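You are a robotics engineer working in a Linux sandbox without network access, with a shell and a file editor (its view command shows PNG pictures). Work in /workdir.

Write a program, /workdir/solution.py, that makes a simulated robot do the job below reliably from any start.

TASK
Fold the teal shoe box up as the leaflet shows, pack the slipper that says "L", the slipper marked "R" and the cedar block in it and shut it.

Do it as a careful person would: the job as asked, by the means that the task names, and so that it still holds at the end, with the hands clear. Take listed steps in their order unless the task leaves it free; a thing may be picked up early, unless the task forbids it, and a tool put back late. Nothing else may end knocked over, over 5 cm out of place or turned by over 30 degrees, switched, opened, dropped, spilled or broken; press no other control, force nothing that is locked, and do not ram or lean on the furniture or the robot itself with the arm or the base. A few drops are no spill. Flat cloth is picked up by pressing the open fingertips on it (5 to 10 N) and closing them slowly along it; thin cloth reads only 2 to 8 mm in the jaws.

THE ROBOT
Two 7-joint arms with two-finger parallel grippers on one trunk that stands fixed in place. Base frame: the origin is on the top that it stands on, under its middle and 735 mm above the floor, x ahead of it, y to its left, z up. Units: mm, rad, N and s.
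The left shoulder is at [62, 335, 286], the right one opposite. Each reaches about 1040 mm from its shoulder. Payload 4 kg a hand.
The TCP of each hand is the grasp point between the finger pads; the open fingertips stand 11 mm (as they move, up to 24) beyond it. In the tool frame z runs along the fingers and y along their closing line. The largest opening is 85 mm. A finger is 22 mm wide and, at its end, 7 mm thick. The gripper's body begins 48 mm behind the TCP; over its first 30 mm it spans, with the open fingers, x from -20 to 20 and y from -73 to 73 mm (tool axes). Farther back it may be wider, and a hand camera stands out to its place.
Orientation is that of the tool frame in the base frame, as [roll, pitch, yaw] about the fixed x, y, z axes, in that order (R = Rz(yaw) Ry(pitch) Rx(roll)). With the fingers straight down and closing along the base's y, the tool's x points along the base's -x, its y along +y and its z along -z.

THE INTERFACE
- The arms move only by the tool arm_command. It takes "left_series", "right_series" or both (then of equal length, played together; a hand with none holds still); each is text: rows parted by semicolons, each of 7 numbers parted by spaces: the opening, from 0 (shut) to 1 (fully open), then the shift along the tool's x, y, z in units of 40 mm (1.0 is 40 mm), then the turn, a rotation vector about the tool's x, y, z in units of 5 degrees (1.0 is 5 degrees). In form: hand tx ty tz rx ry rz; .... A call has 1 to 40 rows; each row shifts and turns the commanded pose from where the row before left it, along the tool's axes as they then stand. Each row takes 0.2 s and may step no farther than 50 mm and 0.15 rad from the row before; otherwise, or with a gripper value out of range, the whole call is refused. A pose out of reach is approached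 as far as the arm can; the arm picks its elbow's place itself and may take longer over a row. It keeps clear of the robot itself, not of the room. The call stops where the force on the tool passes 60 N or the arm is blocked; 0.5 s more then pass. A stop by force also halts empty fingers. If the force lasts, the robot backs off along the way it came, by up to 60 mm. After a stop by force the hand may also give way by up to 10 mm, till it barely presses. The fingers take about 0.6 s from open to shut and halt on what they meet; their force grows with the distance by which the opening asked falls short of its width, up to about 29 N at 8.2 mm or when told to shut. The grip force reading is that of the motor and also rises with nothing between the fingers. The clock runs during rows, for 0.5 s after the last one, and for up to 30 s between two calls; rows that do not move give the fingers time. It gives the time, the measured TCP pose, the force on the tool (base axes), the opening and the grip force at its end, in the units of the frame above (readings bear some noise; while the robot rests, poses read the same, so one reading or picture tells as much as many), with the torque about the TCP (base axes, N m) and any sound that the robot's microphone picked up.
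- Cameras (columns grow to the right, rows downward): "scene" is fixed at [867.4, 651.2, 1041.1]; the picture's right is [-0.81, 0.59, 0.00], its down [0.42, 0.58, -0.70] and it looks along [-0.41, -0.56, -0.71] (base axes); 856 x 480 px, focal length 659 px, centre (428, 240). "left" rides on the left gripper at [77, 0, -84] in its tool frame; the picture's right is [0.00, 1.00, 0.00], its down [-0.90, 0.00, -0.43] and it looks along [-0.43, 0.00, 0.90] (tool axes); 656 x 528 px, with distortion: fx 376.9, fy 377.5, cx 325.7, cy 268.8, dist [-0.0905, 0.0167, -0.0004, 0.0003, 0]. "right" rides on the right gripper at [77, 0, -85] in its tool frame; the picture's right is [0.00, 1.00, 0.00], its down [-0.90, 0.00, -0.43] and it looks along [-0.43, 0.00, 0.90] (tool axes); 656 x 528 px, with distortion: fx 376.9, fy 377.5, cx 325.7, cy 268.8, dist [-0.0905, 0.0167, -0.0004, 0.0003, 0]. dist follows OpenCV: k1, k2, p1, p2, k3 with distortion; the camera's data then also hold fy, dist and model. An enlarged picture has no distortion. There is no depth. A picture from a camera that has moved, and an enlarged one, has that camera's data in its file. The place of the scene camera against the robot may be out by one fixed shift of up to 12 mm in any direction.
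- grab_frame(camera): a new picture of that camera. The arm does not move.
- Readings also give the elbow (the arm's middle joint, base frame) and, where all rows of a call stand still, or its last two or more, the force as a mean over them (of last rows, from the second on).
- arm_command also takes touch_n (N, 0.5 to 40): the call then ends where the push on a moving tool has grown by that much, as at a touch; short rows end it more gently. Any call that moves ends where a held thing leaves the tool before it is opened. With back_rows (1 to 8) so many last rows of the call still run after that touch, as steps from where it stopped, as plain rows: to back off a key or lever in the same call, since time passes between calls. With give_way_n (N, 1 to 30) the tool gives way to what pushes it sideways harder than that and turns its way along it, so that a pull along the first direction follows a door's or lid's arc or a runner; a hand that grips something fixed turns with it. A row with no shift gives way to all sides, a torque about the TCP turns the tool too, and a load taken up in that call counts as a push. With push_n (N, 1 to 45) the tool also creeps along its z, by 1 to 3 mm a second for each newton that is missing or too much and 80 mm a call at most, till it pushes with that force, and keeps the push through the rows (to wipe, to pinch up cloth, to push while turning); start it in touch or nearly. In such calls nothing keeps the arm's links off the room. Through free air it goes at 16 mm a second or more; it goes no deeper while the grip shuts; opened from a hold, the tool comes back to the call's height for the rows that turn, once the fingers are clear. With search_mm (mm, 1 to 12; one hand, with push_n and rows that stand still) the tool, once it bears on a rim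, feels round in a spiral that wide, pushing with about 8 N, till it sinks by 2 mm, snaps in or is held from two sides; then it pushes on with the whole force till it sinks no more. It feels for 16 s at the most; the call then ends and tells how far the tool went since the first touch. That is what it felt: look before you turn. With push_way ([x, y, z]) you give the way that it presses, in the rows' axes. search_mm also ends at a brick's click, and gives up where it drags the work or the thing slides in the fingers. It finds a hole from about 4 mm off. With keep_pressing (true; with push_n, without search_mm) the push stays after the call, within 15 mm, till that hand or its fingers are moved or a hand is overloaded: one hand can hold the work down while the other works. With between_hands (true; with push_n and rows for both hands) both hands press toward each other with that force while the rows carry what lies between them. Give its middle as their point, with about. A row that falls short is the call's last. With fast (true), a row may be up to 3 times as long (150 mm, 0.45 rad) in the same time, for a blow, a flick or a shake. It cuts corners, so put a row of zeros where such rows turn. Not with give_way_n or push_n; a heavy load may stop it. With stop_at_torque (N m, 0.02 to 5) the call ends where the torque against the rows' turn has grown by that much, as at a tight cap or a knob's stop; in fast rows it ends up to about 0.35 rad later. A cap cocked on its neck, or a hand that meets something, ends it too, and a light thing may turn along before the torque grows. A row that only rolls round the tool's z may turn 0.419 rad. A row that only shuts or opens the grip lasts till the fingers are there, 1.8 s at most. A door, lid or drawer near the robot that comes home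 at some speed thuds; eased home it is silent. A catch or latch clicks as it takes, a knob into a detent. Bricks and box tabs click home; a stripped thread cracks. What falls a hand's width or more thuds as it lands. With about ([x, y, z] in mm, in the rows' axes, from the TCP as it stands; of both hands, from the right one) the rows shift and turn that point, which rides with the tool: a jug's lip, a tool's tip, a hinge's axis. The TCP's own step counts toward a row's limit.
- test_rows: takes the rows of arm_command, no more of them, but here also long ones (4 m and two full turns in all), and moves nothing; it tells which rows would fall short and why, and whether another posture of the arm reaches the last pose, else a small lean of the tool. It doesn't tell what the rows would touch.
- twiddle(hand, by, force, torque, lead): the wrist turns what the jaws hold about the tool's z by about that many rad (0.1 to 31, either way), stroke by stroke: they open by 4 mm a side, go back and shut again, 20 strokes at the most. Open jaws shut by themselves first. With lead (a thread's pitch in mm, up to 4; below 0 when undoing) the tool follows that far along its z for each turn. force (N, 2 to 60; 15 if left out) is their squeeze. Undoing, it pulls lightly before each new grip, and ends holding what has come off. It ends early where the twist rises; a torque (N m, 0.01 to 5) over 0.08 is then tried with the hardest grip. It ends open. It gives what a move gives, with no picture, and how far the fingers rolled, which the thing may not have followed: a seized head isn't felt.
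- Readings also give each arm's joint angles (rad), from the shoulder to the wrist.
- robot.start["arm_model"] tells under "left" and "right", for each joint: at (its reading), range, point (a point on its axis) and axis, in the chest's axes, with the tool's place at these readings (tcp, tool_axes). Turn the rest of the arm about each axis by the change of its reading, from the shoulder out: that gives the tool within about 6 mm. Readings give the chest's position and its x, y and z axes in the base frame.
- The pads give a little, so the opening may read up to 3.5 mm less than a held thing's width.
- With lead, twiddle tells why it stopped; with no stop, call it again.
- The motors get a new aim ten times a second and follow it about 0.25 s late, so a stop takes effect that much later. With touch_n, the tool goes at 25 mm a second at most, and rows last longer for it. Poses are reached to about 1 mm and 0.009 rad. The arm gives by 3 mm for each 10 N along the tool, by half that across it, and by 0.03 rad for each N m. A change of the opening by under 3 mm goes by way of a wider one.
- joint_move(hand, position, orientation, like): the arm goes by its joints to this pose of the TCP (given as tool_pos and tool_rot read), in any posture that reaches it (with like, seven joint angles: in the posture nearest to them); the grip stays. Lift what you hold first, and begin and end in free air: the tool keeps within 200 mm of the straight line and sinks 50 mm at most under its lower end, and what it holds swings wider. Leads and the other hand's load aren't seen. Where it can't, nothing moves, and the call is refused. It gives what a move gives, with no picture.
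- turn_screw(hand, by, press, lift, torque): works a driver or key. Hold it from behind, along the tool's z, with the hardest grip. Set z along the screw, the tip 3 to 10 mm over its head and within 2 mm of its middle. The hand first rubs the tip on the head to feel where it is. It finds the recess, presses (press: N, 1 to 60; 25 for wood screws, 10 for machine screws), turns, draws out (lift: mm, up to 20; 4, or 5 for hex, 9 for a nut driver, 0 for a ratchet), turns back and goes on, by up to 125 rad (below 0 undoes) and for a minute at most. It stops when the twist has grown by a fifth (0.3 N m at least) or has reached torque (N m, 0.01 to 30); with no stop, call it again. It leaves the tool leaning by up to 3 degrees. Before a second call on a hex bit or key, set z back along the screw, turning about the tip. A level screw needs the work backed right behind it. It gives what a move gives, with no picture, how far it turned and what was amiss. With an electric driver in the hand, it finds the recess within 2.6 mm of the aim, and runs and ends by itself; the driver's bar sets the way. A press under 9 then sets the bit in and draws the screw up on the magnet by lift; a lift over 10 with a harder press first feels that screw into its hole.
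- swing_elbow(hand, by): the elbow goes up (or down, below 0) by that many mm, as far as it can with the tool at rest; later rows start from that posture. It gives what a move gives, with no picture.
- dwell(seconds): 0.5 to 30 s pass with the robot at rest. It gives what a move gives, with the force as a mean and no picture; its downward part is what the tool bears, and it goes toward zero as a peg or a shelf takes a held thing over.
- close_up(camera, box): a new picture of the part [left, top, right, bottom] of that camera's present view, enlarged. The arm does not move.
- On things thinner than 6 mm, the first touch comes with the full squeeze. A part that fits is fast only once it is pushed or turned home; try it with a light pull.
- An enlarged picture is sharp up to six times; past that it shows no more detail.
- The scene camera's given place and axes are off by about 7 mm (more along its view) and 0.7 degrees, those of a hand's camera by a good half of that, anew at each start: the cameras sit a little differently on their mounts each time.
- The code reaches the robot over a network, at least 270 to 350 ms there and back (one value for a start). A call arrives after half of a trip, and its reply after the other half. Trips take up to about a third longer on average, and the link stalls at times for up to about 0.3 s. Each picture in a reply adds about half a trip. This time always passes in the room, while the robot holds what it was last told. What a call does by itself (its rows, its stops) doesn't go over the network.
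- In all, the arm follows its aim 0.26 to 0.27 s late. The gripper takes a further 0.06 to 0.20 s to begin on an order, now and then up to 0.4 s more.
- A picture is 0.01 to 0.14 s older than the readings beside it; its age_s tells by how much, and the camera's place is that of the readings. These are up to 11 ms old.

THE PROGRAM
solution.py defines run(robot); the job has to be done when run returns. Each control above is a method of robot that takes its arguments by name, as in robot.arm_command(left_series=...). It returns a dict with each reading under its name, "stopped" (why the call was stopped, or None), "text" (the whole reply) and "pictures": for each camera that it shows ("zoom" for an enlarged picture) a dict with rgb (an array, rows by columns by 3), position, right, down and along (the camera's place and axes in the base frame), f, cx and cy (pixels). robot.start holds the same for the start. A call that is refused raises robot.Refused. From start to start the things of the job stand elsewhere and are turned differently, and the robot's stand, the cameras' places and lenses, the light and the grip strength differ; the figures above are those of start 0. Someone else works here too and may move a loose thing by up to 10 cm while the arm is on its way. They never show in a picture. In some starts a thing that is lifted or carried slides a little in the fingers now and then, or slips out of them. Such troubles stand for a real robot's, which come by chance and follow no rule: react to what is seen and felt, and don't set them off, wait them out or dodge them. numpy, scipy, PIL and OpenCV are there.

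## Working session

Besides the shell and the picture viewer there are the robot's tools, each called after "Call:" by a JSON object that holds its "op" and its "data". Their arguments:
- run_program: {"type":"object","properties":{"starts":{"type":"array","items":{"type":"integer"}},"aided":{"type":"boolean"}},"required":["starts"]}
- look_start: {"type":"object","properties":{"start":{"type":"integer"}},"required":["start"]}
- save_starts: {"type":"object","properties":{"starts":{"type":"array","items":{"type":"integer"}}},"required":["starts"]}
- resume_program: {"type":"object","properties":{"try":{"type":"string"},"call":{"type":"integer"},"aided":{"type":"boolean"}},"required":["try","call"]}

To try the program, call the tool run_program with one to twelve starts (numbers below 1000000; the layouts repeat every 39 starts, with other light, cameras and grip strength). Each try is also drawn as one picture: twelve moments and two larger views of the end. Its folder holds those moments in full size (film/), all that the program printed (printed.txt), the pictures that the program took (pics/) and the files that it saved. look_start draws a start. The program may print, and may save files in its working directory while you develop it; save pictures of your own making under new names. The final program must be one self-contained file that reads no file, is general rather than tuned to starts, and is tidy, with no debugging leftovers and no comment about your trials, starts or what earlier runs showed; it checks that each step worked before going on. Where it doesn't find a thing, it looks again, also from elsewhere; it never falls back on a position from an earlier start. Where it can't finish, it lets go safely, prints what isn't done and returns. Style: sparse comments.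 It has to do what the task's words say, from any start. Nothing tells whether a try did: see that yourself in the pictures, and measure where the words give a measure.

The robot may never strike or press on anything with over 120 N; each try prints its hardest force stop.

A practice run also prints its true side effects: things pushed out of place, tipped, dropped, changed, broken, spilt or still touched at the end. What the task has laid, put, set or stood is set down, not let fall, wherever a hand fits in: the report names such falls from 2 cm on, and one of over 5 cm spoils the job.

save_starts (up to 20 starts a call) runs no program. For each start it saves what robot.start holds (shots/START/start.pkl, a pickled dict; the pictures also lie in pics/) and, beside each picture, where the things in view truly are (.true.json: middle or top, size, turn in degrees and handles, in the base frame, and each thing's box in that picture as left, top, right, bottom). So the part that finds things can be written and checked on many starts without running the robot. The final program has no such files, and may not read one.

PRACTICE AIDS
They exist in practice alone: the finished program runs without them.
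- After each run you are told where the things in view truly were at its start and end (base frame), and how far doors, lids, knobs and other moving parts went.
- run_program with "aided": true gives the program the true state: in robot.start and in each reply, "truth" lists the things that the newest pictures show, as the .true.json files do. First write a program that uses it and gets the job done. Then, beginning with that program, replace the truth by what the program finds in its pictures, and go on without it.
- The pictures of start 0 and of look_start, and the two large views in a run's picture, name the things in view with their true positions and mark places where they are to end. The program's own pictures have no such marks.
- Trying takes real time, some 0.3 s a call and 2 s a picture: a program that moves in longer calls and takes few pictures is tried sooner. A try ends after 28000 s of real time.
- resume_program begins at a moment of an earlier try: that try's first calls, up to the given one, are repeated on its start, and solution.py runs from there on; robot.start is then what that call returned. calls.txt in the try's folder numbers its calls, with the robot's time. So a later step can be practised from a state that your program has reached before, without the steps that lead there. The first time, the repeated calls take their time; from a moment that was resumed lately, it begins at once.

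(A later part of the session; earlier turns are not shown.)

```bash
cd /workdir && ls && wc -l src/*
```

```text
F.sh
K.sh
L.sh
P.sh
S.sh
T.sh
X.sh
chk.py
dev
ed.py
fake.py
fitk.py
last.sh
mk.py
mont.py
off.py
old
pics
rect.py
replay.py
runs
shots
solution.py
src
start0
tab.py
top.py
  167 src/a_core.py
  192 src/b_arm.py
   98 src/c_blank.py
  182 src/d_see.py
  153 src/e_plan.py
  297 src/f_bench.py
  769 src/g_steps.py
   79 src/h_main.py
 1937 total
```

```bash
cd /workdir && cat src/a_core.py src/b_arm.py
```

```text
"""Folds the shoe box, packs the two slippers and the cedar block, and shuts the lid."""
import itertools
import re
from collections import namedtuple
from contextlib import suppress
from functools import cached_property

import cv2
import numpy as np
from scipy.ndimage import map_coordinates
from scipy.optimize import least_squares
from scipy.spatial.distance import cdist
from scipy.spatial.transform import Rotation

EX, EY, EZ = np.eye(3)
HANDS = ('left', 'right')
SIDES = (1, -1)
STROKE = 85.0

Pose = namedtuple('Pose', 'p R gap')


class Failed(Exception):
    pass


# ---------------------------------------------------------------- geometry

def vec(*values):
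    return np.array(values, float)


def unit(v):
    return np.asarray(v, float) / np.linalg.norm(v)


def cos(deg):
    return np.cos(np.radians(deg))


def sin(deg):
    return np.sin(np.radians(deg))


def bearing(v):
    return float(np.degrees(np.arctan2(v[1], v[0])))


def wrap(deg):
    return (deg + 180) % 360 - 180


def turn(axis, deg):
    x, y, z = axis
    cross = np.array([[0, -z, y], [z, 0, -x], [-y, x, 0]])
    return np.eye(3) + sin(deg) * cross + (1 - cos(deg)) * (cross @ cross)


def rotvec(R):
    return Rotation.from_matrix(R).as_rotvec()


def other(hand):
    return HANDS[hand == 'left']


def hand_at(side):
    return HANDS[side < 0]


def tip_length(gap):
    return np.interp(gap, np.linspace(0, STROKE, 5), [24.5, 24.3, 22.3, 18, 11])


def attitude(camera, lean=0, toward=0):
    """Fingers down with the camera at that bearing, then the wrist leant toward another bearing."""
    return turn(turn(EZ, toward) @ EY, lean) @ turn(EZ, camera) @ np.diag([1.0, -1, -1])


def tip_at(point, R, gap=0, offset=(0, 0, 0)):
    """The pose that puts the fingertips' middle, or a point offset from it, on this point."""
    return Pose(point - R @ (offset + EZ * tip_length(gap)), R, gap)


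def tip_of(pose):
    return pose.p + pose.R[:, 2] * tip_length(pose.gap)


def moved(pose, by=(0, 0, 0), gap=None):
    return Pose(pose.p + by, pose.R, pose.gap if gap is None else gap)


def raised(pose, height):
    return moved(pose, EZ * (height - tip_of(pose)[2]))


def above(pose, height):
    return raised(pose, max(height, tip_of(pose)[2]))


def drawn_back(pose, by, gap=None):
    return moved(pose, -by * pose.R[:, 2], gap)


def swung(pose, pivot, deg):
    R = turn(EY, deg)
    return Pose(pivot + R @ (pose.p - pivot), R @ pose.R, pose.gap)


def steps_between(a, b, step, swing):
    angle = np.arccos(np.clip(((a.R * b.R).sum() - 1) / 2, -1, 1))
    far = max(np.linalg.norm(b.p - a.p) / step, angle / swing)
    return max(1, int(np.ceil(far - 1e-6)))


def blend(a, b, n):
    spin = rotvec(a.R.T @ b.R)
    return [Pose(a.p + (b.p - a.p) * t, a.R @ Rotation.from_rotvec(spin * t).as_matrix(), b.gap)
            for t in np.arange(1, n + 1) / n]


def densify(path, step, swing):
    return path[:1] + [pose for a, b in zip(path, path[1:]) for pose in blend(a, b, steps_between(a, b, step, swing))]


def sketch(path):
    """The path in a few evenly spread poses."""
    kept = path[:1]
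    for pose in densify(path, 30, 0.12):
        if steps_between(kept[-1], pose, 45, 0.2) > 1:
            kept.append(pose)
    return kept + path[-1:]


class Place:
    """Where a thing stands; maps its own frame to the base frame."""

    def __init__(self, x, y, angle, z=0, slope=0):
        self.c, self.angle, self.R = vec(x, y, z), float(angle), turn(EZ, angle) @ turn(EY, slope)

    def __call__(self, what):
        if isinstance(what, Place):
            place = Place(0, 0, self.angle + what.angle)
            place.c, place.R = self(what.c), self.R @ what.R
            return place
        if isinstance(what, Pose):
            return Pose(self(what.p), self.R @ what.R, what.gap)
        if isinstance(what, list):
            return [self(item) for item in what]
        return what @ self.R.T + self.c

    def local(self, what):
        if isinstance(what, Pose):
            return Pose(self.local(what.p), self.R.T @ what.R, what.gap)
        return (what - self.c) @ self.R

    def apart(self, place):
        return np.linalg.norm(place.c - self.c) + 2 * abs(wrap(place.angle - self.angle))

    def toward(self, place, share):
        x, y, _ = self.c + share * (place.c - self.c)
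        return Place(x, y, self.angle + share * wrap(place.angle - self.angle))


WORLD, TABLE = Place(0, 0, 0), Place(300, 0, 0)


# ---------------------------------------------------------------- arms

# Balls (x, y, z, radius) in the tool frame that cover the hand, its camera and the wrist.
HAND_BALLS = np.array([
    [0, 0, -112, 46], [70, 0, -100, 30], [0, 38, -66, 25], [0, -38, -66, 25],
    [0, 0, -170, 45], [0, 0, -240, 45], [0, 0, -309, 55],
    [0, 20, -40, 20], [0, -20, -40, 20], [0, 0, -12, 15], [0, 0, 12, 13]], float)
LINK_RADII = vec(55, 62, 72, 58, 48, 48, 48)
RADII = np.r_[LINK_RADII, HAND_BALLS[:, 3]]
BULKY = len(RADII) - 4
WRIST = 309.5
ROWS = 40
POST = np.array([[0, 0, z, 55 if z < 120 else 25] for z in range(30, 900, 30)], float)
COLUMNS = np.array([[60, 330 * s, z, 50] for s in SIDES for z in range(20, 300, 45)], float)
FIXTURES = np.vstack([POST, COLUMNS])
FEET, FOOT_RADIUS = FIXTURES[FIXTURES[:, 2] < 40, :2], 50


class Arm:
    """Kinematics of one arm, worked out for many postures at once."""

    def __init__(self, start, hand):
        model, chest = start['arm_model'][hand], np.array(start['chest position'])
        self.at, self.range = np.array(model['at']), np.array(model['range'])
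        self.points = np.array(model['point']) + chest
        self.axes = np.array([unit(a) for a in model['axis']])
        self.cross = np.array([np.cross(np.eye(3), a) for a in self.axes])
        self.tcp = np.array(model['tcp']) + chest
        self.tool = Rotation.from_matrix(np.array(model['tool_axes']).T).as_matrix()
        self.shoulder = vec(*self.points[0, :2], self.points[1, 2])

    def forward(self, q):
        d = (q - self.at)[:, :, None, None]
        joints = np.eye(3) + np.sin(d) * self.cross + (1 - np.cos(d)) * (self.cross @ self.cross)
        R, shift = np.eye(3), np.zeros(3)
        points, axes = np.empty((2, len(q), 7, 3))
        for i in range(7):
            points[:, i], axes[:, i] = R @ self.points[i] + shift, R @ self.axes[i]
            R = R @ joints[:, i]
            shift = points[:, i] - R @ self.points[i]
        return R @ self.tcp + shift, R @ self.tool, points, axes

    def inverse(self, q, p, R, rounds):
        for _ in range(rounds):
            tcp, tool, points, axes = self.forward(q)
            twist = 0.5 * np.cross(tool, R, axis=1).sum(2)
            error = np.hstack([(p - tcp) / 300, twist])
            J = np.concatenate([np.cross(axes, tcp[:, None] - points) / 300, axes], 2)
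            step = (J @ np.linalg.solve(J.transpose(0, 2, 1) @ J + 1e-4 * np.eye(6), error[..., None]))[..., 0]
            q = q + step / np.maximum(1, np.abs(step).max(1, keepdims=True) / 0.4)
        return q, np.abs(error).max(1)

    def balls(self, q):
        tcp, tool, points, _ = self.forward(q)
        shoulder, elbow, wrist = points[:, [1]], points[:, [3]], points[:, [5]]
        upper = shoulder + (elbow - shoulder) * vec(0.55, 0.78, 1)[:, None]
        lower = elbow + (wrist - elbow) * vec(0.2, 0.4, 0.6, 0.8)[:, None]
        centres = np.concatenate([upper, lower, tcp[:, None] + HAND_BALLS[:, :3] @ tool.transpose(0, 2, 1)], 1)
        return np.dstack([centres, np.tile(RADII, (len(q), 1))])

    def in_reach(self, path):
        far = [np.linalg.norm(pose.p - WRIST * pose.R[:, 2] - self.shoulder) for pose in path]
        return min(far) > 250 and max(far) < 730

    def follow(self, q, paths):
        """For each start posture and path: its slack to the joint limits (rad), its balls and its last posture."""
        slack, balls = np.full(len(q), 9.0), []
        for i in range(max(map(len, paths))):
            poses = [path[min(i, len(path) - 1)] for path in paths]
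            q, error = self.inverse(q, np.array([a.p for a in poses]), np.array([a.R for a in poses]), 4)
            balls.append(self.balls(q))
            room = np.minimum(q - self.range[:, 0], self.range[:, 1] - q)
            room[:, 3] = np.minimum(2 * room[:, 3], 0.6 * (q[:, 3] - 0.2))
            elbow = (balls[-1][:, 2, 2] - 250) / 400
            slack = np.minimum.reduce([slack, room.min(1), elbow, np.where(error > 0.01, -1, 9)])
        return slack, np.stack(balls, 1), q

    def postures(self, paths):
        """The best elbow-up posture to begin each path in, with its slack and its balls."""
        seeds = []
        for path, swivel in itertools.product(paths, (0, -0.6, 0.6)):
            reach = path[0].p - WRIST * path[0].R[:, 2] - self.shoulder
            seeds.append([np.radians(bearing(reach)) * self.axes[0, 2] + 0.8 * swivel, 0.5, swivel, 1.7, 0, 0.9, 0])
        q, tries = np.array(seeds), [path for path in paths for _ in range(3)]
        p, R = np.array([path[0].p for path in tries]), np.array([path[0].R for path in tries])
        off = self.forward(q)[1].transpose(0, 2, 1) @ R
        q[:, 6] = np.arctan2(off[:, 1, 0] - off[:, 0, 1], off[:, 0, 0] + off[:, 1, 1]) * (self.axes[6] @ self.tool[:, 2])
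        q = (self.inverse(q, p, R, 12)[0] + np.pi) % (2 * np.pi) - np.pi
        slack, balls, _ = self.follow(q, tries)
        merit = np.minimum(slack, 0.4) + balls[:, 0, 2, 2] / 2000
        best = merit.reshape(-1, 3).argmax(1) + 3 * np.arange(len(paths))
        return q[best], slack[best], balls[best]


def clearance(balls, others):
    """Least gap between two sets of balls."""
    a, b = balls.reshape(-1, 4), others.reshape(-1, 4)
    return (cdist(a[:, :3], b[:, :3]) - a[:, 3:] - b[:, 3]).min()


class Rig:
    """Moves the arms through absolute poses and keeps the latest readings."""

    def __init__(self, robot):
        self.robot = robot
        self.arm = {hand: Arm(robot.start, hand) for hand in HANDS}
        self.pose, self.force, self.joints, self.clicks = {}, {}, {}, 0
        self.read(robot.start)
        self.aim = {hand: moved(pose, gap=min(pose.gap, STROKE)) for hand, pose in self.pose.items()}
        self.unsure = set()

    def read(self, reply):
        for hand in HANDS:
            R = Rotation.from_euler('xyz', reply[hand + '_tool_rot']).as_matrix()
            self.pose[hand] = Pose(vec(*reply[hand + '_tool_pos']), R, reply[hand + '_width'])
            self.force[hand] = vec(*reply[hand + '_contact_force'])
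            self.joints[hand] = vec(*reply[hand + '_joint angles'])
        self.clicks += sum(sounds.count('click') for sounds in re.findall('heard:.*', reply.get('text', '')))
        return reply

    def balls(self, hand):
        return self.arm[hand].balls(self.joints[hand][None])[0]

    def tip(self, hand):
        return tip_of(self.pose[hand])

    def play(self, paths, step=40, swing=0.13, carrying=False, **options):
        """Runs each hand through its poses, in step with the other; returns why it stopped short, or None."""
        rows = {hand: [self.aim[hand]] for hand in paths}
        for i in range(max(map(len, paths.values()))):
            goal = {hand: path[min(i, len(path) - 1)] for hand, path in paths.items()}
            n = max(steps_between(rows[hand][-1], goal[hand], step, swing) for hand in paths)
            for hand in paths:
                rows[hand] += blend(rows[hand][-1], goal[hand], n)
        count = max(map(len, rows.values())) - 1
        series = {hand + '_series': '; '.join(map(self.row, poses, poses[1:ROWS + 1])) for hand, poses in rows.items()}
        reply = self.read(self.robot.arm_command(**series, **options))
        stopped = '; '.join(re.findall('.*out of reach.*', reply['text'])) or reply['stopped']
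        at_row = re.search(r'row (\d+)', stopped or '')
        done = min(int(at_row.group(1)) if at_row else ROWS, count)
        for hand in paths:
            self.aim[hand] = self.aim_after(hand, rows[hand][done], stopped, options)
        if stopped and (carrying or 'left the tool' not in stopped):
            return stopped
        if done == count and not stopped:
            return None
        return self.play({hand: poses[done + (not stopped):] for hand, poses in rows.items()}, step, swing, carrying, **options)

    @staticmethod
    def row(a, b):
        values = [np.clip(b.gap / STROKE, 0, 1), *(a.R.T @ (b.p - a.p) / 40), *(np.degrees(rotvec(a.R.T @ b.R)) / 5)]
        return ' '.join(f'{v:.5f}' for v in values)

    def aim_after(self, hand, asked, stopped, options):
        """The pose that the next rows count from; in free air it is drawn toward the measured one."""
        pose = self.pose[hand]
        if stopped or 'push_n' in options:
            self.unsure.add(hand)
        if stopped:
            return moved(pose, gap=asked.gap)
        if 'push_n' in options:
            way = asked.R @ options['push_way']
            give = 0.15 * (1 + options['push_way'][2] ** 2) * max(0, -self.force[hand] @ way)
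            return moved(asked, way * ((pose.p - asked.p) @ way + give))
        free = np.linalg.norm(self.force[hand]) < 2.5 and np.linalg.norm(pose.p - asked.p) < 15
        return moved(asked, 0.35 * free * (pose.p - asked.p))

    def move(self, hand, *path, **options):
        return self.play({hand: list(path)}, **options)

    def grip(self, gap, *hands):
        """Sets the openings and returns the narrowest that came of it."""
        self.play({hand: [moved(self.aim[hand], gap=gap)] * 2 for hand in hands})
        return min(self.pose[hand].gap for hand in hands)

    def push(self, hand, way, newtons, path=None, keep=False):
        way = [float(v) for v in self.aim[hand].R.T @ way]
        return self.move(hand, *(path or [self.aim[hand]] * 5), push_n=newtons, push_way=way, keep_pressing=keep)

    def jump(self, hand, pose, posture):
        """Goes to the pose by the joints; returns whether it got there."""
        try:
            reply = self.robot.joint_move(hand=hand, position=pose.p.tolist(), like=posture.tolist(),
                                          orientation=Rotation.from_matrix(pose.R).as_euler('xyz').tolist())
        except self.robot.Refused:
            return False
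        stopped = self.read(reply)['stopped']
        self.unsure.discard(hand)
        self.aim[hand] = self.aim_after(hand, moved(pose, gap=self.aim[hand].gap), stopped, {})
        return not stopped
```

```bash
cd /workdir && cat src/c_blank.py src/d_see.py src/e_plan.py
```

```text
# ---------------------------------------------------------------- the blank

# The box's frame: x toward the front wall, z up. Each panel has its parent, a point on its crease,
# the way it lies from that crease when flat, and its outline. Folding the box up turns each by +90 degrees.
HALF_DEPTH, HALF_WIDTH, HEIGHT, CARD = 74.0, 108.0, 73.0, 3.0
EAR_CREASE, WING_CREASE, LID_DEPTH, FLAP_DEPTH = 105.0, 97.5, 145.0, 70.0
Panel = namedtuple('Panel', 'parent pivot axis outline')


def mirrored(half):
    return half + [(x, -y) for x, y in half[::-1]]


def at_height(outline, z):
    return np.array([(x, y, z) for x, y in outline], float)


def cut_blank():
    panels = {
        'base': (None, (0, 0), (1, 0), mirrored([(74, 108), (-74, 108)])),
        'front': ('base', (74, 0), (1, 0), mirrored([(136, 2), (139, 8), (147, 11), (147, 106), (74, 106)])),
        'back': ('base', (-74, 0), (-1, 0), mirrored([(-74, 106), (-147, 106)])),
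        'lid': ('back', (-147, 0), (-1, 0), mirrored([(-147, 99), (-292, 99)])),
        'flap': ('lid', (-292, 0), (-1, 0), mirrored([(-292, 93), (-342, 93), (-356, 87), (-362, 73)]))}
    ear = [(144, 105), (141, 150), (127, 175), (81, 175), (77, 171), (77, 105)]
    for s in SIDES:
        for name, parent, crease, outline in (
                ('front ear', 'front', 105, ear),
                ('back ear', 'back', 105, [(-x, y) for x, y in ear[::-1]]),
                ('outer', 'base', 108, [(75, 108), (75, 181), (-75, 181), (-75, 108)]),
                ('top', ('outer', s), 181, [(71, 181), (71, 188), (-71, 188), (-71, 181)]),
                ('inner', ('top', s), 188, [(70.5, 188), (68, 260), (53, 260), (52, 263), (26, 263), (25, 260), (-25, 260),
                                            (-26, 263), (-52, 263), (-53, 260), (-68, 260), (-70.5, 188)]),
                ('wing', 'lid', 97.5, [(-149, 97.5), (-155, 118), (-165, 130), (-178, 141), (-212, 161), (-263, 161),
                                       (-285, 100), (-285, 97.5)])):
            panels[name, s] = (parent, (0, s * crease), (0, s), [(x, s * y) for x, y in outline][::s])
    return {name: Panel(parent, vec(*pivot, CARD / 2), np.cross(vec(*way, 0), EZ), at_height(outline, CARD / 2))
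            for name, (parent, pivot, way, outline) in panels.items()}


PANELS = cut_blank()


def fold(angles):
    """Each panel's rotation and shift in the box's frame at these crease angles."""
    frames = {'base': (np.eye(3), np.zeros(3))}
    for name, panel in PANELS.items():
        if panel.parent:
            R, shift = frames[panel.parent]
            own = R @ turn(panel.axis, angles.get(name, 0))
            frames[name] = own, shift + (R - own) @ panel.pivot
    return frames


def outlines(angles):
    return [PANELS[name].outline @ R.T + shift for name, (R, shift) in fold(angles).items()]


def edge_weights(faces, spacing):
    """The matrix that turns the faces' corners into points along their edges, and the face of each point."""
    rows, owners, first = [], [], 0
    corners = np.eye(sum(map(len, faces)))
    for k, face in enumerate(faces):
        for i, j in enumerate(np.roll(range(len(face)), -1)):
            n = int(np.linalg.norm(face[j] - face[i]) / spacing) + 1
            t = (np.arange(n)[:, None] + 0.5) / n
            rows.append((1 - t) * corners[first + i] + t * corners[first + j])
            owners += [k] * n
        first += len(face)
    return np.vstack(rows), np.array(owners)


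def scatter(faces):
    """Points on the edges of the faces and within them."""
    weights, owners = edge_weights(faces, 35)
    edge = weights @ np.vstack(faces)
    middles = np.array([face.mean(0) for face in faces])
    return np.vstack([*faces, edge, (edge + middles[owners])[::3] / 2, middles])


def slipper_faces():
    sole = mirrored([(76, 5), (74, 14), (69, 22), (58, 28), (40, 30), (15, 28), (2, 23), (-10, 19), (-55, 20),
                     (-66, 17), (-73, 10), (-76, 3)])
    arch = [(32, 0.2), (31, 0.55), (20, 0.88), (0, 1), (-20, 0.88), (-31, 0.55), (-32, 0.2)]
    strap = [np.array([(20, y, 33 * z), (51, y, 25 * z), (51, v, 25 * w), (20, v, 33 * w)])
             for (y, z), (v, w) in zip(arch, arch[1:])]
    return [at_height(sole, 5)] + strap


def block_faces():
    low, high = (at_height(mirrored([(30, 15), (-30, 15)]), z) for z in (1, 16))
    return [high] + [np.array([low[i - 1], low[i], high[i], high[i - 1]]) for i in range(4)]


Shape = namedtuple('Shape', 'colour faces')
BLANK, SLIPPER, BLOCK = Shape('teal', outlines({})), Shape('black', slipper_faces()), Shape('cedar', block_faces())


# ---------------------------------------------------------------- seeing

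SPHERE = np.array([unit(v) for v in itertools.product((-1, 0, 1), repeat=3) if any(v)])
BRIDGED = {'teal': 7, 'black': 13, 'cedar': 4}
MOUNT_ERROR = vec(5, 5, 5, 0.5, 0.5, 0.5)


def paint(shape, polygons):
    mask = np.zeros(shape, np.uint8)
    for polygon in polygons:
        cv2.fillPoly(mask, [np.int32(np.clip(polygon, -5000, 5000) * 8)], 1, shift=3)
    return mask


def disc(pixels):
    size = 2 * int(pixels / 2) + 1
    return cv2.getStructuringElement(cv2.MORPH_ELLIPSE, (size, size))


class View:
    """One picture: its camera, its colour masks, and the pixels that the robot leaves open."""

    def __init__(self, picture, error, blockers, target):
        self.error, self.target = error, target
        self.origin = vec(*picture['position'])
        self.axes = np.array([picture[axis] for axis in ('right', 'down', 'along')]).T
        self.focal = vec(picture['f'], picture.get('fy', picture['f']))
        self.centre = vec(picture['cx'], picture['cy']) - 0.5
        self.grain = np.linalg.norm(target - self.origin) / self.focal[0]
        rgb = np.float32(picture['rgb'])
        if picture.get('dist') is not None:
            lens = np.vstack([np.c_[np.diag(self.focal), self.centre], EZ])
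            rgb = cv2.undistort(rgb, lens, vec(*picture['dist']))
        rgb = cv2.GaussianBlur(rgb, (0, 0), 0.8) + 8
        few = rgb[::4, ::4].reshape(-1, 3)
        plain = few[few[:, 1] / few[:, 0] <= max(1.2, (few[:, 1] / few[:, 0]).min())]
        rgb /= np.median(plain[plain[:, 1] >= np.percentile(plain[:, 1], 60)], axis=0)
        self.light = rgb.max(2)
        green, blue = np.log(rgb[..., 1] / rgb[..., 0]), np.log(rgb[..., 2] / rgb[..., 0])
        masks = {'teal': (green > 0.22) & (blue < green + 0.35),
                 'black': (self.light < 0.42) & (np.abs(green) < 0.22),
                 'cedar': (green < -0.22) & (blue > 2.3 * green)}
        self.masks = {colour: self.bridge(np.uint8(mask), colour) for colour, mask in masks.items()}
        hulls = [cv2.convexHull(np.float32(self.pixels(cloud)))[:, 0] for cloud in blockers
                 if ((cloud - self.origin) @ self.axes[:, 2]).max() > 10]
        self.open = 1 - paint(self.light.shape, hulls)
        self.fields = {}

    def bridge(self, mask, colour):
        return cv2.morphologyEx(mask, cv2.MORPH_CLOSE, disc(BRIDGED[colour] / self.grain))

    def pixels(self, points):
        local = ((points - self.origin) @ self.axes - self.error[:3])
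        local = local + np.cross(local, np.radians(self.error[3:]))
        return local[..., :2] / np.maximum(local[..., 2:], 5) * self.focal + self.centre

    def sample(self, image, points, outside=0.0):
        return map_coordinates(image, np.moveaxis(self.pixels(points), -1, 0)[::-1], float, order=1, cval=outside)

    def draw(self, faces):
        corners = self.pixels(np.vstack(faces))
        return paint(self.light.shape, np.split(corners, np.cumsum([len(face) for face in faces[:-1]])))

    def without(self, mask):
        self.open &= 1 - cv2.dilate(mask, disc(9))
        return self

    def evidence(self, colour):
        return (2 * np.float32(self.masks[colour]) - 1) * self.open

    def support(self, colour, faces):
        """The area (mm²) of the faces that shows their colour, less the area that shows another."""
        seen = self.draw(faces) & self.open
        return (2 * cv2.countNonZero(seen & self.masks[colour]) - cv2.countNonZero(seen)) * self.grain ** 2

    def rim(self, colour, faces, weights, owners):
        """Of the points along the edges, those on the visible silhouette, each with its step to the visible side."""
        points = weights @ np.vstack(faces)
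        normals = np.array([unit(np.cross(face, np.roll(face, -1, 0)).sum(0)) for face in faces])[owners]
        rays = self.origin - points
        facing = (normals * rays).sum(1) / np.linalg.norm(rays, axis=1)
        inner = cv2.erode(self.bridge(self.draw(faces), colour), disc(5))
        keep = (self.sample(self.open & (1 - inner), points) > 0.99) & (np.abs(facing) > 0.12)
        return weights[keep], (normals * np.sign(facing)[:, None] * CARD / 2)[keep]

    def offsets(self, colour, points):
        """How far (mm) each point lies outside the patches of that colour."""
        if colour not in self.fields:
            mask = self.masks[colour]
            field = cv2.distanceTransform(1 - mask, cv2.DIST_L2, 5) - cv2.distanceTransform(mask, cv2.DIST_L2, 5)
            self.fields[colour] = cv2.GaussianBlur(np.clip(field - 0.5 * np.sign(field), -999, 999), (0, 0), 1)
        at = self.pixels(points).T[::-1]
        return map_coordinates(self.fields[colour], at, float, order=1, mode='nearest') * self.grain


def support(views, colour, faces):
    return sum(view.support(colour, faces) for view in views)


def fit(views, colour, model, guess, spread, reaches=(8, 4, 2)):
    """Adjusts the model's values till its silhouette lies on the colour's edges; also gives the share that does."""
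    weights, owners = edge_weights(model(guess), 7)
    change = np.zeros(len(guess))

    def offsets(change):
        corners = np.vstack(model(guess + spread * change))
        return np.concatenate([view.offsets(colour, picks @ corners + steps) for view, (picks, steps) in zip(views, rims)])

    def misfit(change, reach):
        off = offsets(change)
        return np.r_[0.3 * off / np.hypot(1, off / reach), change]

    for reach in reaches:
        faces = model(guess + spread * change)
        rims = [view.rim(colour, faces, weights, owners) for view in views]
        change = least_squares(misfit, change, args=(reach,), max_nfev=12, ftol=1e-3).x
    off = offsets(change)
    return guess + spread * change, (np.abs(off) < 3).sum() / max(len(off), 15)


def spot(views, shape, count, grid, plane=TABLE, size=(450, 900)):
    """Rough places of flat things of that shape, each with its score, found in the views as laid onto the plane."""
    xs, ys = (np.arange(-s, s, grid) for s in size)
    table = plane(np.stack(np.broadcast_arrays(xs[None], ys[:, None], np.vstack(shape.faces)[:, 2].mean()), -1))
    votes = sum(view.sample(view.evidence(shape.colour), table) for view in views)
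    ground = np.float32(votes / np.maximum(1, sum(view.sample(view.open, table) for view in views)))
    half = int((np.linalg.norm(np.vstack(shape.faces), axis=1).max() + 20) / grid)
    ground = np.pad(ground, half)
    angles, scores = np.arange(-180, 180, 6), []
    for angle in angles:
        inside = paint((2 * half + 1,) * 2, [face[:, :2] / grid + half for face in Place(0, 0, angle)(shape.faces)])
        around = cv2.dilate(inside, disc(32 / grid)) - inside
        template = np.float32(inside / inside.sum() - around / around.sum()) / 2
        scores.append(cv2.matchTemplate(ground, template, cv2.TM_CCORR))
    best, which, found = np.max(scores, 0), np.argmax(scores, 0), []
    for _ in range(count):
        row, column = np.unravel_index(best.argmax(), best.shape)
        found.append((best[row, column], plane(Place(xs[column], ys[row], angles[which[row, column]]))))
        cv2.circle(best, (int(column), int(row)), int(55 / grid), -1, -1)
    return found


def pinpoint(views, shape, rough, freedoms=3):
    """The exact place of a thing: within its plane, or with five freedoms also in height and slope."""
    values, share = fit(views, shape.colour, lambda v: rough(Place(*v))(shape.faces), np.zeros(freedoms), 10)
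    return rough(Place(*values)), share


class Eyes:
    """Takes views, with each camera's mount error as far as it is known."""

    def __init__(self, rig):
        self.rig = rig
        self.errors = {camera: np.zeros(6) for camera in HANDS + ('scene',)}

    def blockers(self, camera):
        balls, clouds = [FIXTURES], []
        for hand, pose in self.rig.pose.items():
            arm = self.rig.balls(hand)
            balls += [arm[:len(LINK_RADII)] if hand == camera else arm, [(arm[0] + [*self.rig.arm[hand].shoulder, 60]) / 2]]
            gap, tip = pose.gap / 2, tip_length(pose.gap)
            sections = (14, (gap - 3, gap + 15), tip + 2), (23, (gap - 3, gap + 34), tip - 42), (24, (0, 80), -55)
            finger = np.array([(x * s, y, z) for s in SIDES for x, ys, z in sections for y in ys])
            clouds += [pose.p + (finger * vec(1, s, 1)) @ pose.R.T for s in SIDES]
        return clouds + [ball[:3] + (ball[3] + 14) * SPHERE for ball in np.vstack(balls)]

    def view(self, camera, target):
        picture = self.rig.robot.grab_frame(camera=camera)['pictures'][camera]
        return View(picture, self.errors[camera], self.blockers(camera), target)

    def calibrate(self, views, place):
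        """Finds the hand cameras' mount errors together with the place of the flat blank."""
        def model(values):
            for hand, error in zip(HANDS, values[3:].reshape(2, 6)):
                self.errors[hand][:] = error
            return Place(*values[:3])(BLANK.faces)

        guess = np.r_[place.c[:2], place.angle, np.zeros(12)]
        values, share = fit(views, 'teal', model, guess, np.r_[30, 30, 10, MOUNT_ERROR, MOUNT_ERROR], (30, 15, 6, 3, 2))
        return Place(*values[:3]), share


# ---------------------------------------------------------------- planning

Choice = namedtuple('Choice', 'hand key strokes posture merit balls')
Way = namedtuple('Way', 'poses by_rows room balls')
GOOD, FAIR = 0.2, 0.12


class Role(dict):
    """What one hand has to do: lists of strokes, any of which would serve, the preferred ones first."""

    def __init__(self, ways=(), hands=HANDS):
        super().__init__(ways)
        self.hands = hands

    @cached_property
    def sketches(self):
        return {key: sketch(sum(strokes, [])) for key, strokes in self.items()}


class Planner:
    """Shares out roles between the hands and brings the hands to where their roles begin."""

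    def __init__(self, rig):
        self.rig = rig
        self.span = (0, 0)
        self.widen(COLUMNS, 105)
        for hand in HANDS:
            self.widen(rig.balls(hand), 60)

    def widen(self, points, margin):
        """The arms keep within the width of the room that is known to be free."""
        self.span = min(self.span[0], points[:, 1].min() - margin), max(self.span[1], points[:, 1].max() + margin)

    def room(self, balls, obstacles):
        return min(clearance(balls, obstacles), (balls[..., 1] - balls[..., 3]).min() - self.span[0],
                   self.span[1] - (balls[..., 1] + balls[..., 3]).max())

    def options(self, hand, role, place, obstacles):
        arm = self.rig.arm[hand]
        paths = {key: place(poses) for key, poses in role.sketches.items()}
        ranked = [(rank, key) for rank, key in enumerate(role) if hand in role.hands and arm.in_reach(paths[key])]
        if not ranked:
            return []
        found = []
        for (rank, key), posture, slack, balls in zip(ranked, *arm.postures([paths[key] for _, key in ranked])):
            merit = min(slack, self.room(balls[:, :BULKY], obstacles) / 80, 1.5 * GOOD)
            across = max(0, (-np.sign(arm.shoulder[1]) * balls[..., 1]).max() - 200)
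            merit -= 0.05 * rank / len(role) + 0.004 * np.abs(posture - self.rig.joints[hand]).max() + min(across / 1000, 0.07)
            found.append(Choice(hand, key, role[key], posture, merit, balls))
        return sorted(found, key=lambda choice: -choice.merit)

    def cast(self, variants, place, obstacles=FIXTURES, hands=HANDS):
        """The best merit among the variants (of one role or two), with a choice for each role."""
        best = (-9, None)
        for roles, hand in itertools.product(variants, hands):
            firsts = self.options(hand, roles[0], place, obstacles)
            if not firsts or firsts[0].merit < best[0]:
                continue
            if len(roles) == 1:
                best = (firsts[0].merit, firsts[:1])
                continue
            for a, b in itertools.product(firsts, self.options(other(hand), roles[1], place, obstacles)):
                bonus = 0.05 * (a.merit + b.merit - 0.5)
                if min(a.merit, b.merit) + bonus > best[0]:
                    merit = min(a.merit, b.merit, (clearance(a.balls, b.balls) - 6) / 80) + bonus
                    best = max(best, (merit, [a, b]), key=lambda found: found[0])
        return best

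    def route(self, hand, a, b, posture, bulge):
        """A way between two poses on which the wrist winds as it must to end in that posture."""
        q = self.rig.joints[hand]
        n = int(max(np.abs(posture - q).max() / 0.4, np.linalg.norm(b.p - a.p) / 130, np.linalg.norm(bulge) / 40)) + 1
        t = np.arange(1, n)[:, None] / n
        tools = self.rig.arm[hand].forward(q + (posture - q) * t)[1]
        return [a] + [Pose(p, R, b.gap) for p, R in zip(a.p + (b.p - a.p) * t + bulge * sin(180 * t), tools)] + [b]

    def way(self, choice, place, obstacles, partner):
        """The lowest clear way to the choice's first pose, by rows if these leave the arm fit for its strokes."""
        hand, path = choice.hand, place(sketch(sum(choice.strokes, [])))
        arm, here, start = self.rig.arm[hand], self.rig.aim[hand], self.rig.joints[hand]
        around = np.vstack([obstacles, self.rig.balls(other(hand))])
        enough = min(20, self.room(self.rig.balls(hand), around), self.room(choice.balls[0], obstacles)) - 3
        ways, outward = [], EY * np.sign(arm.shoulder[1])
        for height, bulge in ((0, 0 * EX), (240, 0 * EX), (330, 0 * EX), (240, 110 * EX), (240, 90 * outward), (330, 180 * EX)):
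            up, over = above(here, height), above(path[0], height)
            poses = self.route(hand, up, over, choice.posture, bulge) + path[:1]
            (slack,), (balls,), q = arm.follow(start[None], [densify([here] + poses, 45, 0.3)])
            (later,), (working,), _ = arm.follow(q, [path])
            merit = min(later, self.room(working[:, :BULKY], np.vstack([FIXTURES, partner])) / 80)
            if slack > 0 and merit > min(FAIR, choice.merit - 0.05):
                ways.append(Way(poses, True, self.room(balls, around) - enough, balls))
                if ways[-1].room >= 0:
                    return ways[-1]
        for first, last in itertools.product((330, 240, 170), repeat=2):
            up, over = above(here, first), above(path[0], last)
            slack, _, ends = arm.follow(np.array([start, choice.posture]), [blend(here, up, 3), blend(path[0], over, 3)])
            balls = arm.balls(np.vstack([np.linspace(*ends, 14), choice.posture]))
            room = min(0, self.room(balls, around) - enough) - 8 - 40 * (slack < 0).sum()
            ways.append(Way([up, over, path[0]], False, room, balls))
        return max(ways, key=lambda way: way.room)

    def travel(self, choice, way):
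        rig, hand = self.rig, choice.hand
        up, over, there = way.poses[0], way.poses[-2], way.poses[-1]
        if way.by_rows:
            rig.move(hand, *way.poses, step=48, swing=0.148)
        else:
            rig.move(hand, up, step=48)
            if rig.jump(hand, over, choice.posture) or rig.jump(hand, there, choice.posture):
                rig.move(hand, there, step=48)

    def arrive(self, choice, pose):
        rig, hand = self.rig, choice.hand
        near = steps_between(rig.pose[hand], pose, 6, 0.05) == 1
        if (not near or hand in rig.unsure) and not rig.jump(hand, pose, rig.joints[hand] if near else choice.posture) and not near:
            raise Failed(f'the {hand} hand cannot get to its place')
        if abs(rig.pose[hand].gap - pose.gap) > 3:
            rig.grip(pose.gap, hand)

    def park(self, hand, obstacles, needed):
        """Takes the hand out of the room that the other arm needs."""
        y, gap = self.rig.arm[hand].shoulder[1], self.rig.aim[hand].gap
        stands = (400, 150, 340), (400, 0, 340), (330, 0, 340), (300, 250, 340), (200, 300, 340), (580, 0, 340), (370, 20, 520)
        role = Role({(x, dy, camera): [[tip_at(vec(x, y + np.sign(y) * dy, z), attitude(camera), gap)]]
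                     for x, dy, z in stands for camera in (0, 90, -90)})
        avoid = np.vstack([obstacles, needed.reshape(-1, 4) + (0, 0, 0, 30)])
        self.enter(self.cast([[role]], WORLD, avoid, [hand])[1], WORLD, obstacles, busy=True)

    def enter(self, choices, place, obstacles, busy=False):
        """Brings the hands to their first poses; a hand that is not busy makes way if need be."""
        def way(choice):
            partner = [c.balls.reshape(-1, 4) for c in choices if c is not choice] or [FIXTURES]
            return self.way(choice, place, obstacles, self.rig.balls(other(choice.hand)) if busy else partner[0])

        if not choices:
            raise Failed('it is out of reach')
        idle = other(choices[0].hand)
        if len(choices) == 1 and not busy and clearance(choices[0].balls, self.rig.balls(idle)) < 50:
            self.park(idle, obstacles, choices[0].balls)
        ways = {choice.hand: way(choice) for choice in choices}
        if (len(ways) == 2 and all(w.by_rows and w.room >= 0 for w in ways.values())
                and clearance(*(w.balls for w in ways.values())) > 15):
            self.rig.play({hand: densify([self.rig.aim[hand]] + w.poses, 47, 0.145)[1:] for hand, w in ways.items()}, 48, 0.148)
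        else:
            first, *rest = sorted(choices, key=lambda choice: -ways[choice.hand].room)
            if not busy and clearance(ways[first.hand].balls[1:], self.rig.balls(other(first.hand))) < 15:
                self.park(other(first.hand), obstacles, ways[first.hand].balls)
            for choice in [first] + rest:
                self.travel(choice, way(choice))
        for choice in choices:
            self.arrive(choice, place(choice.strokes[0][0]))
```

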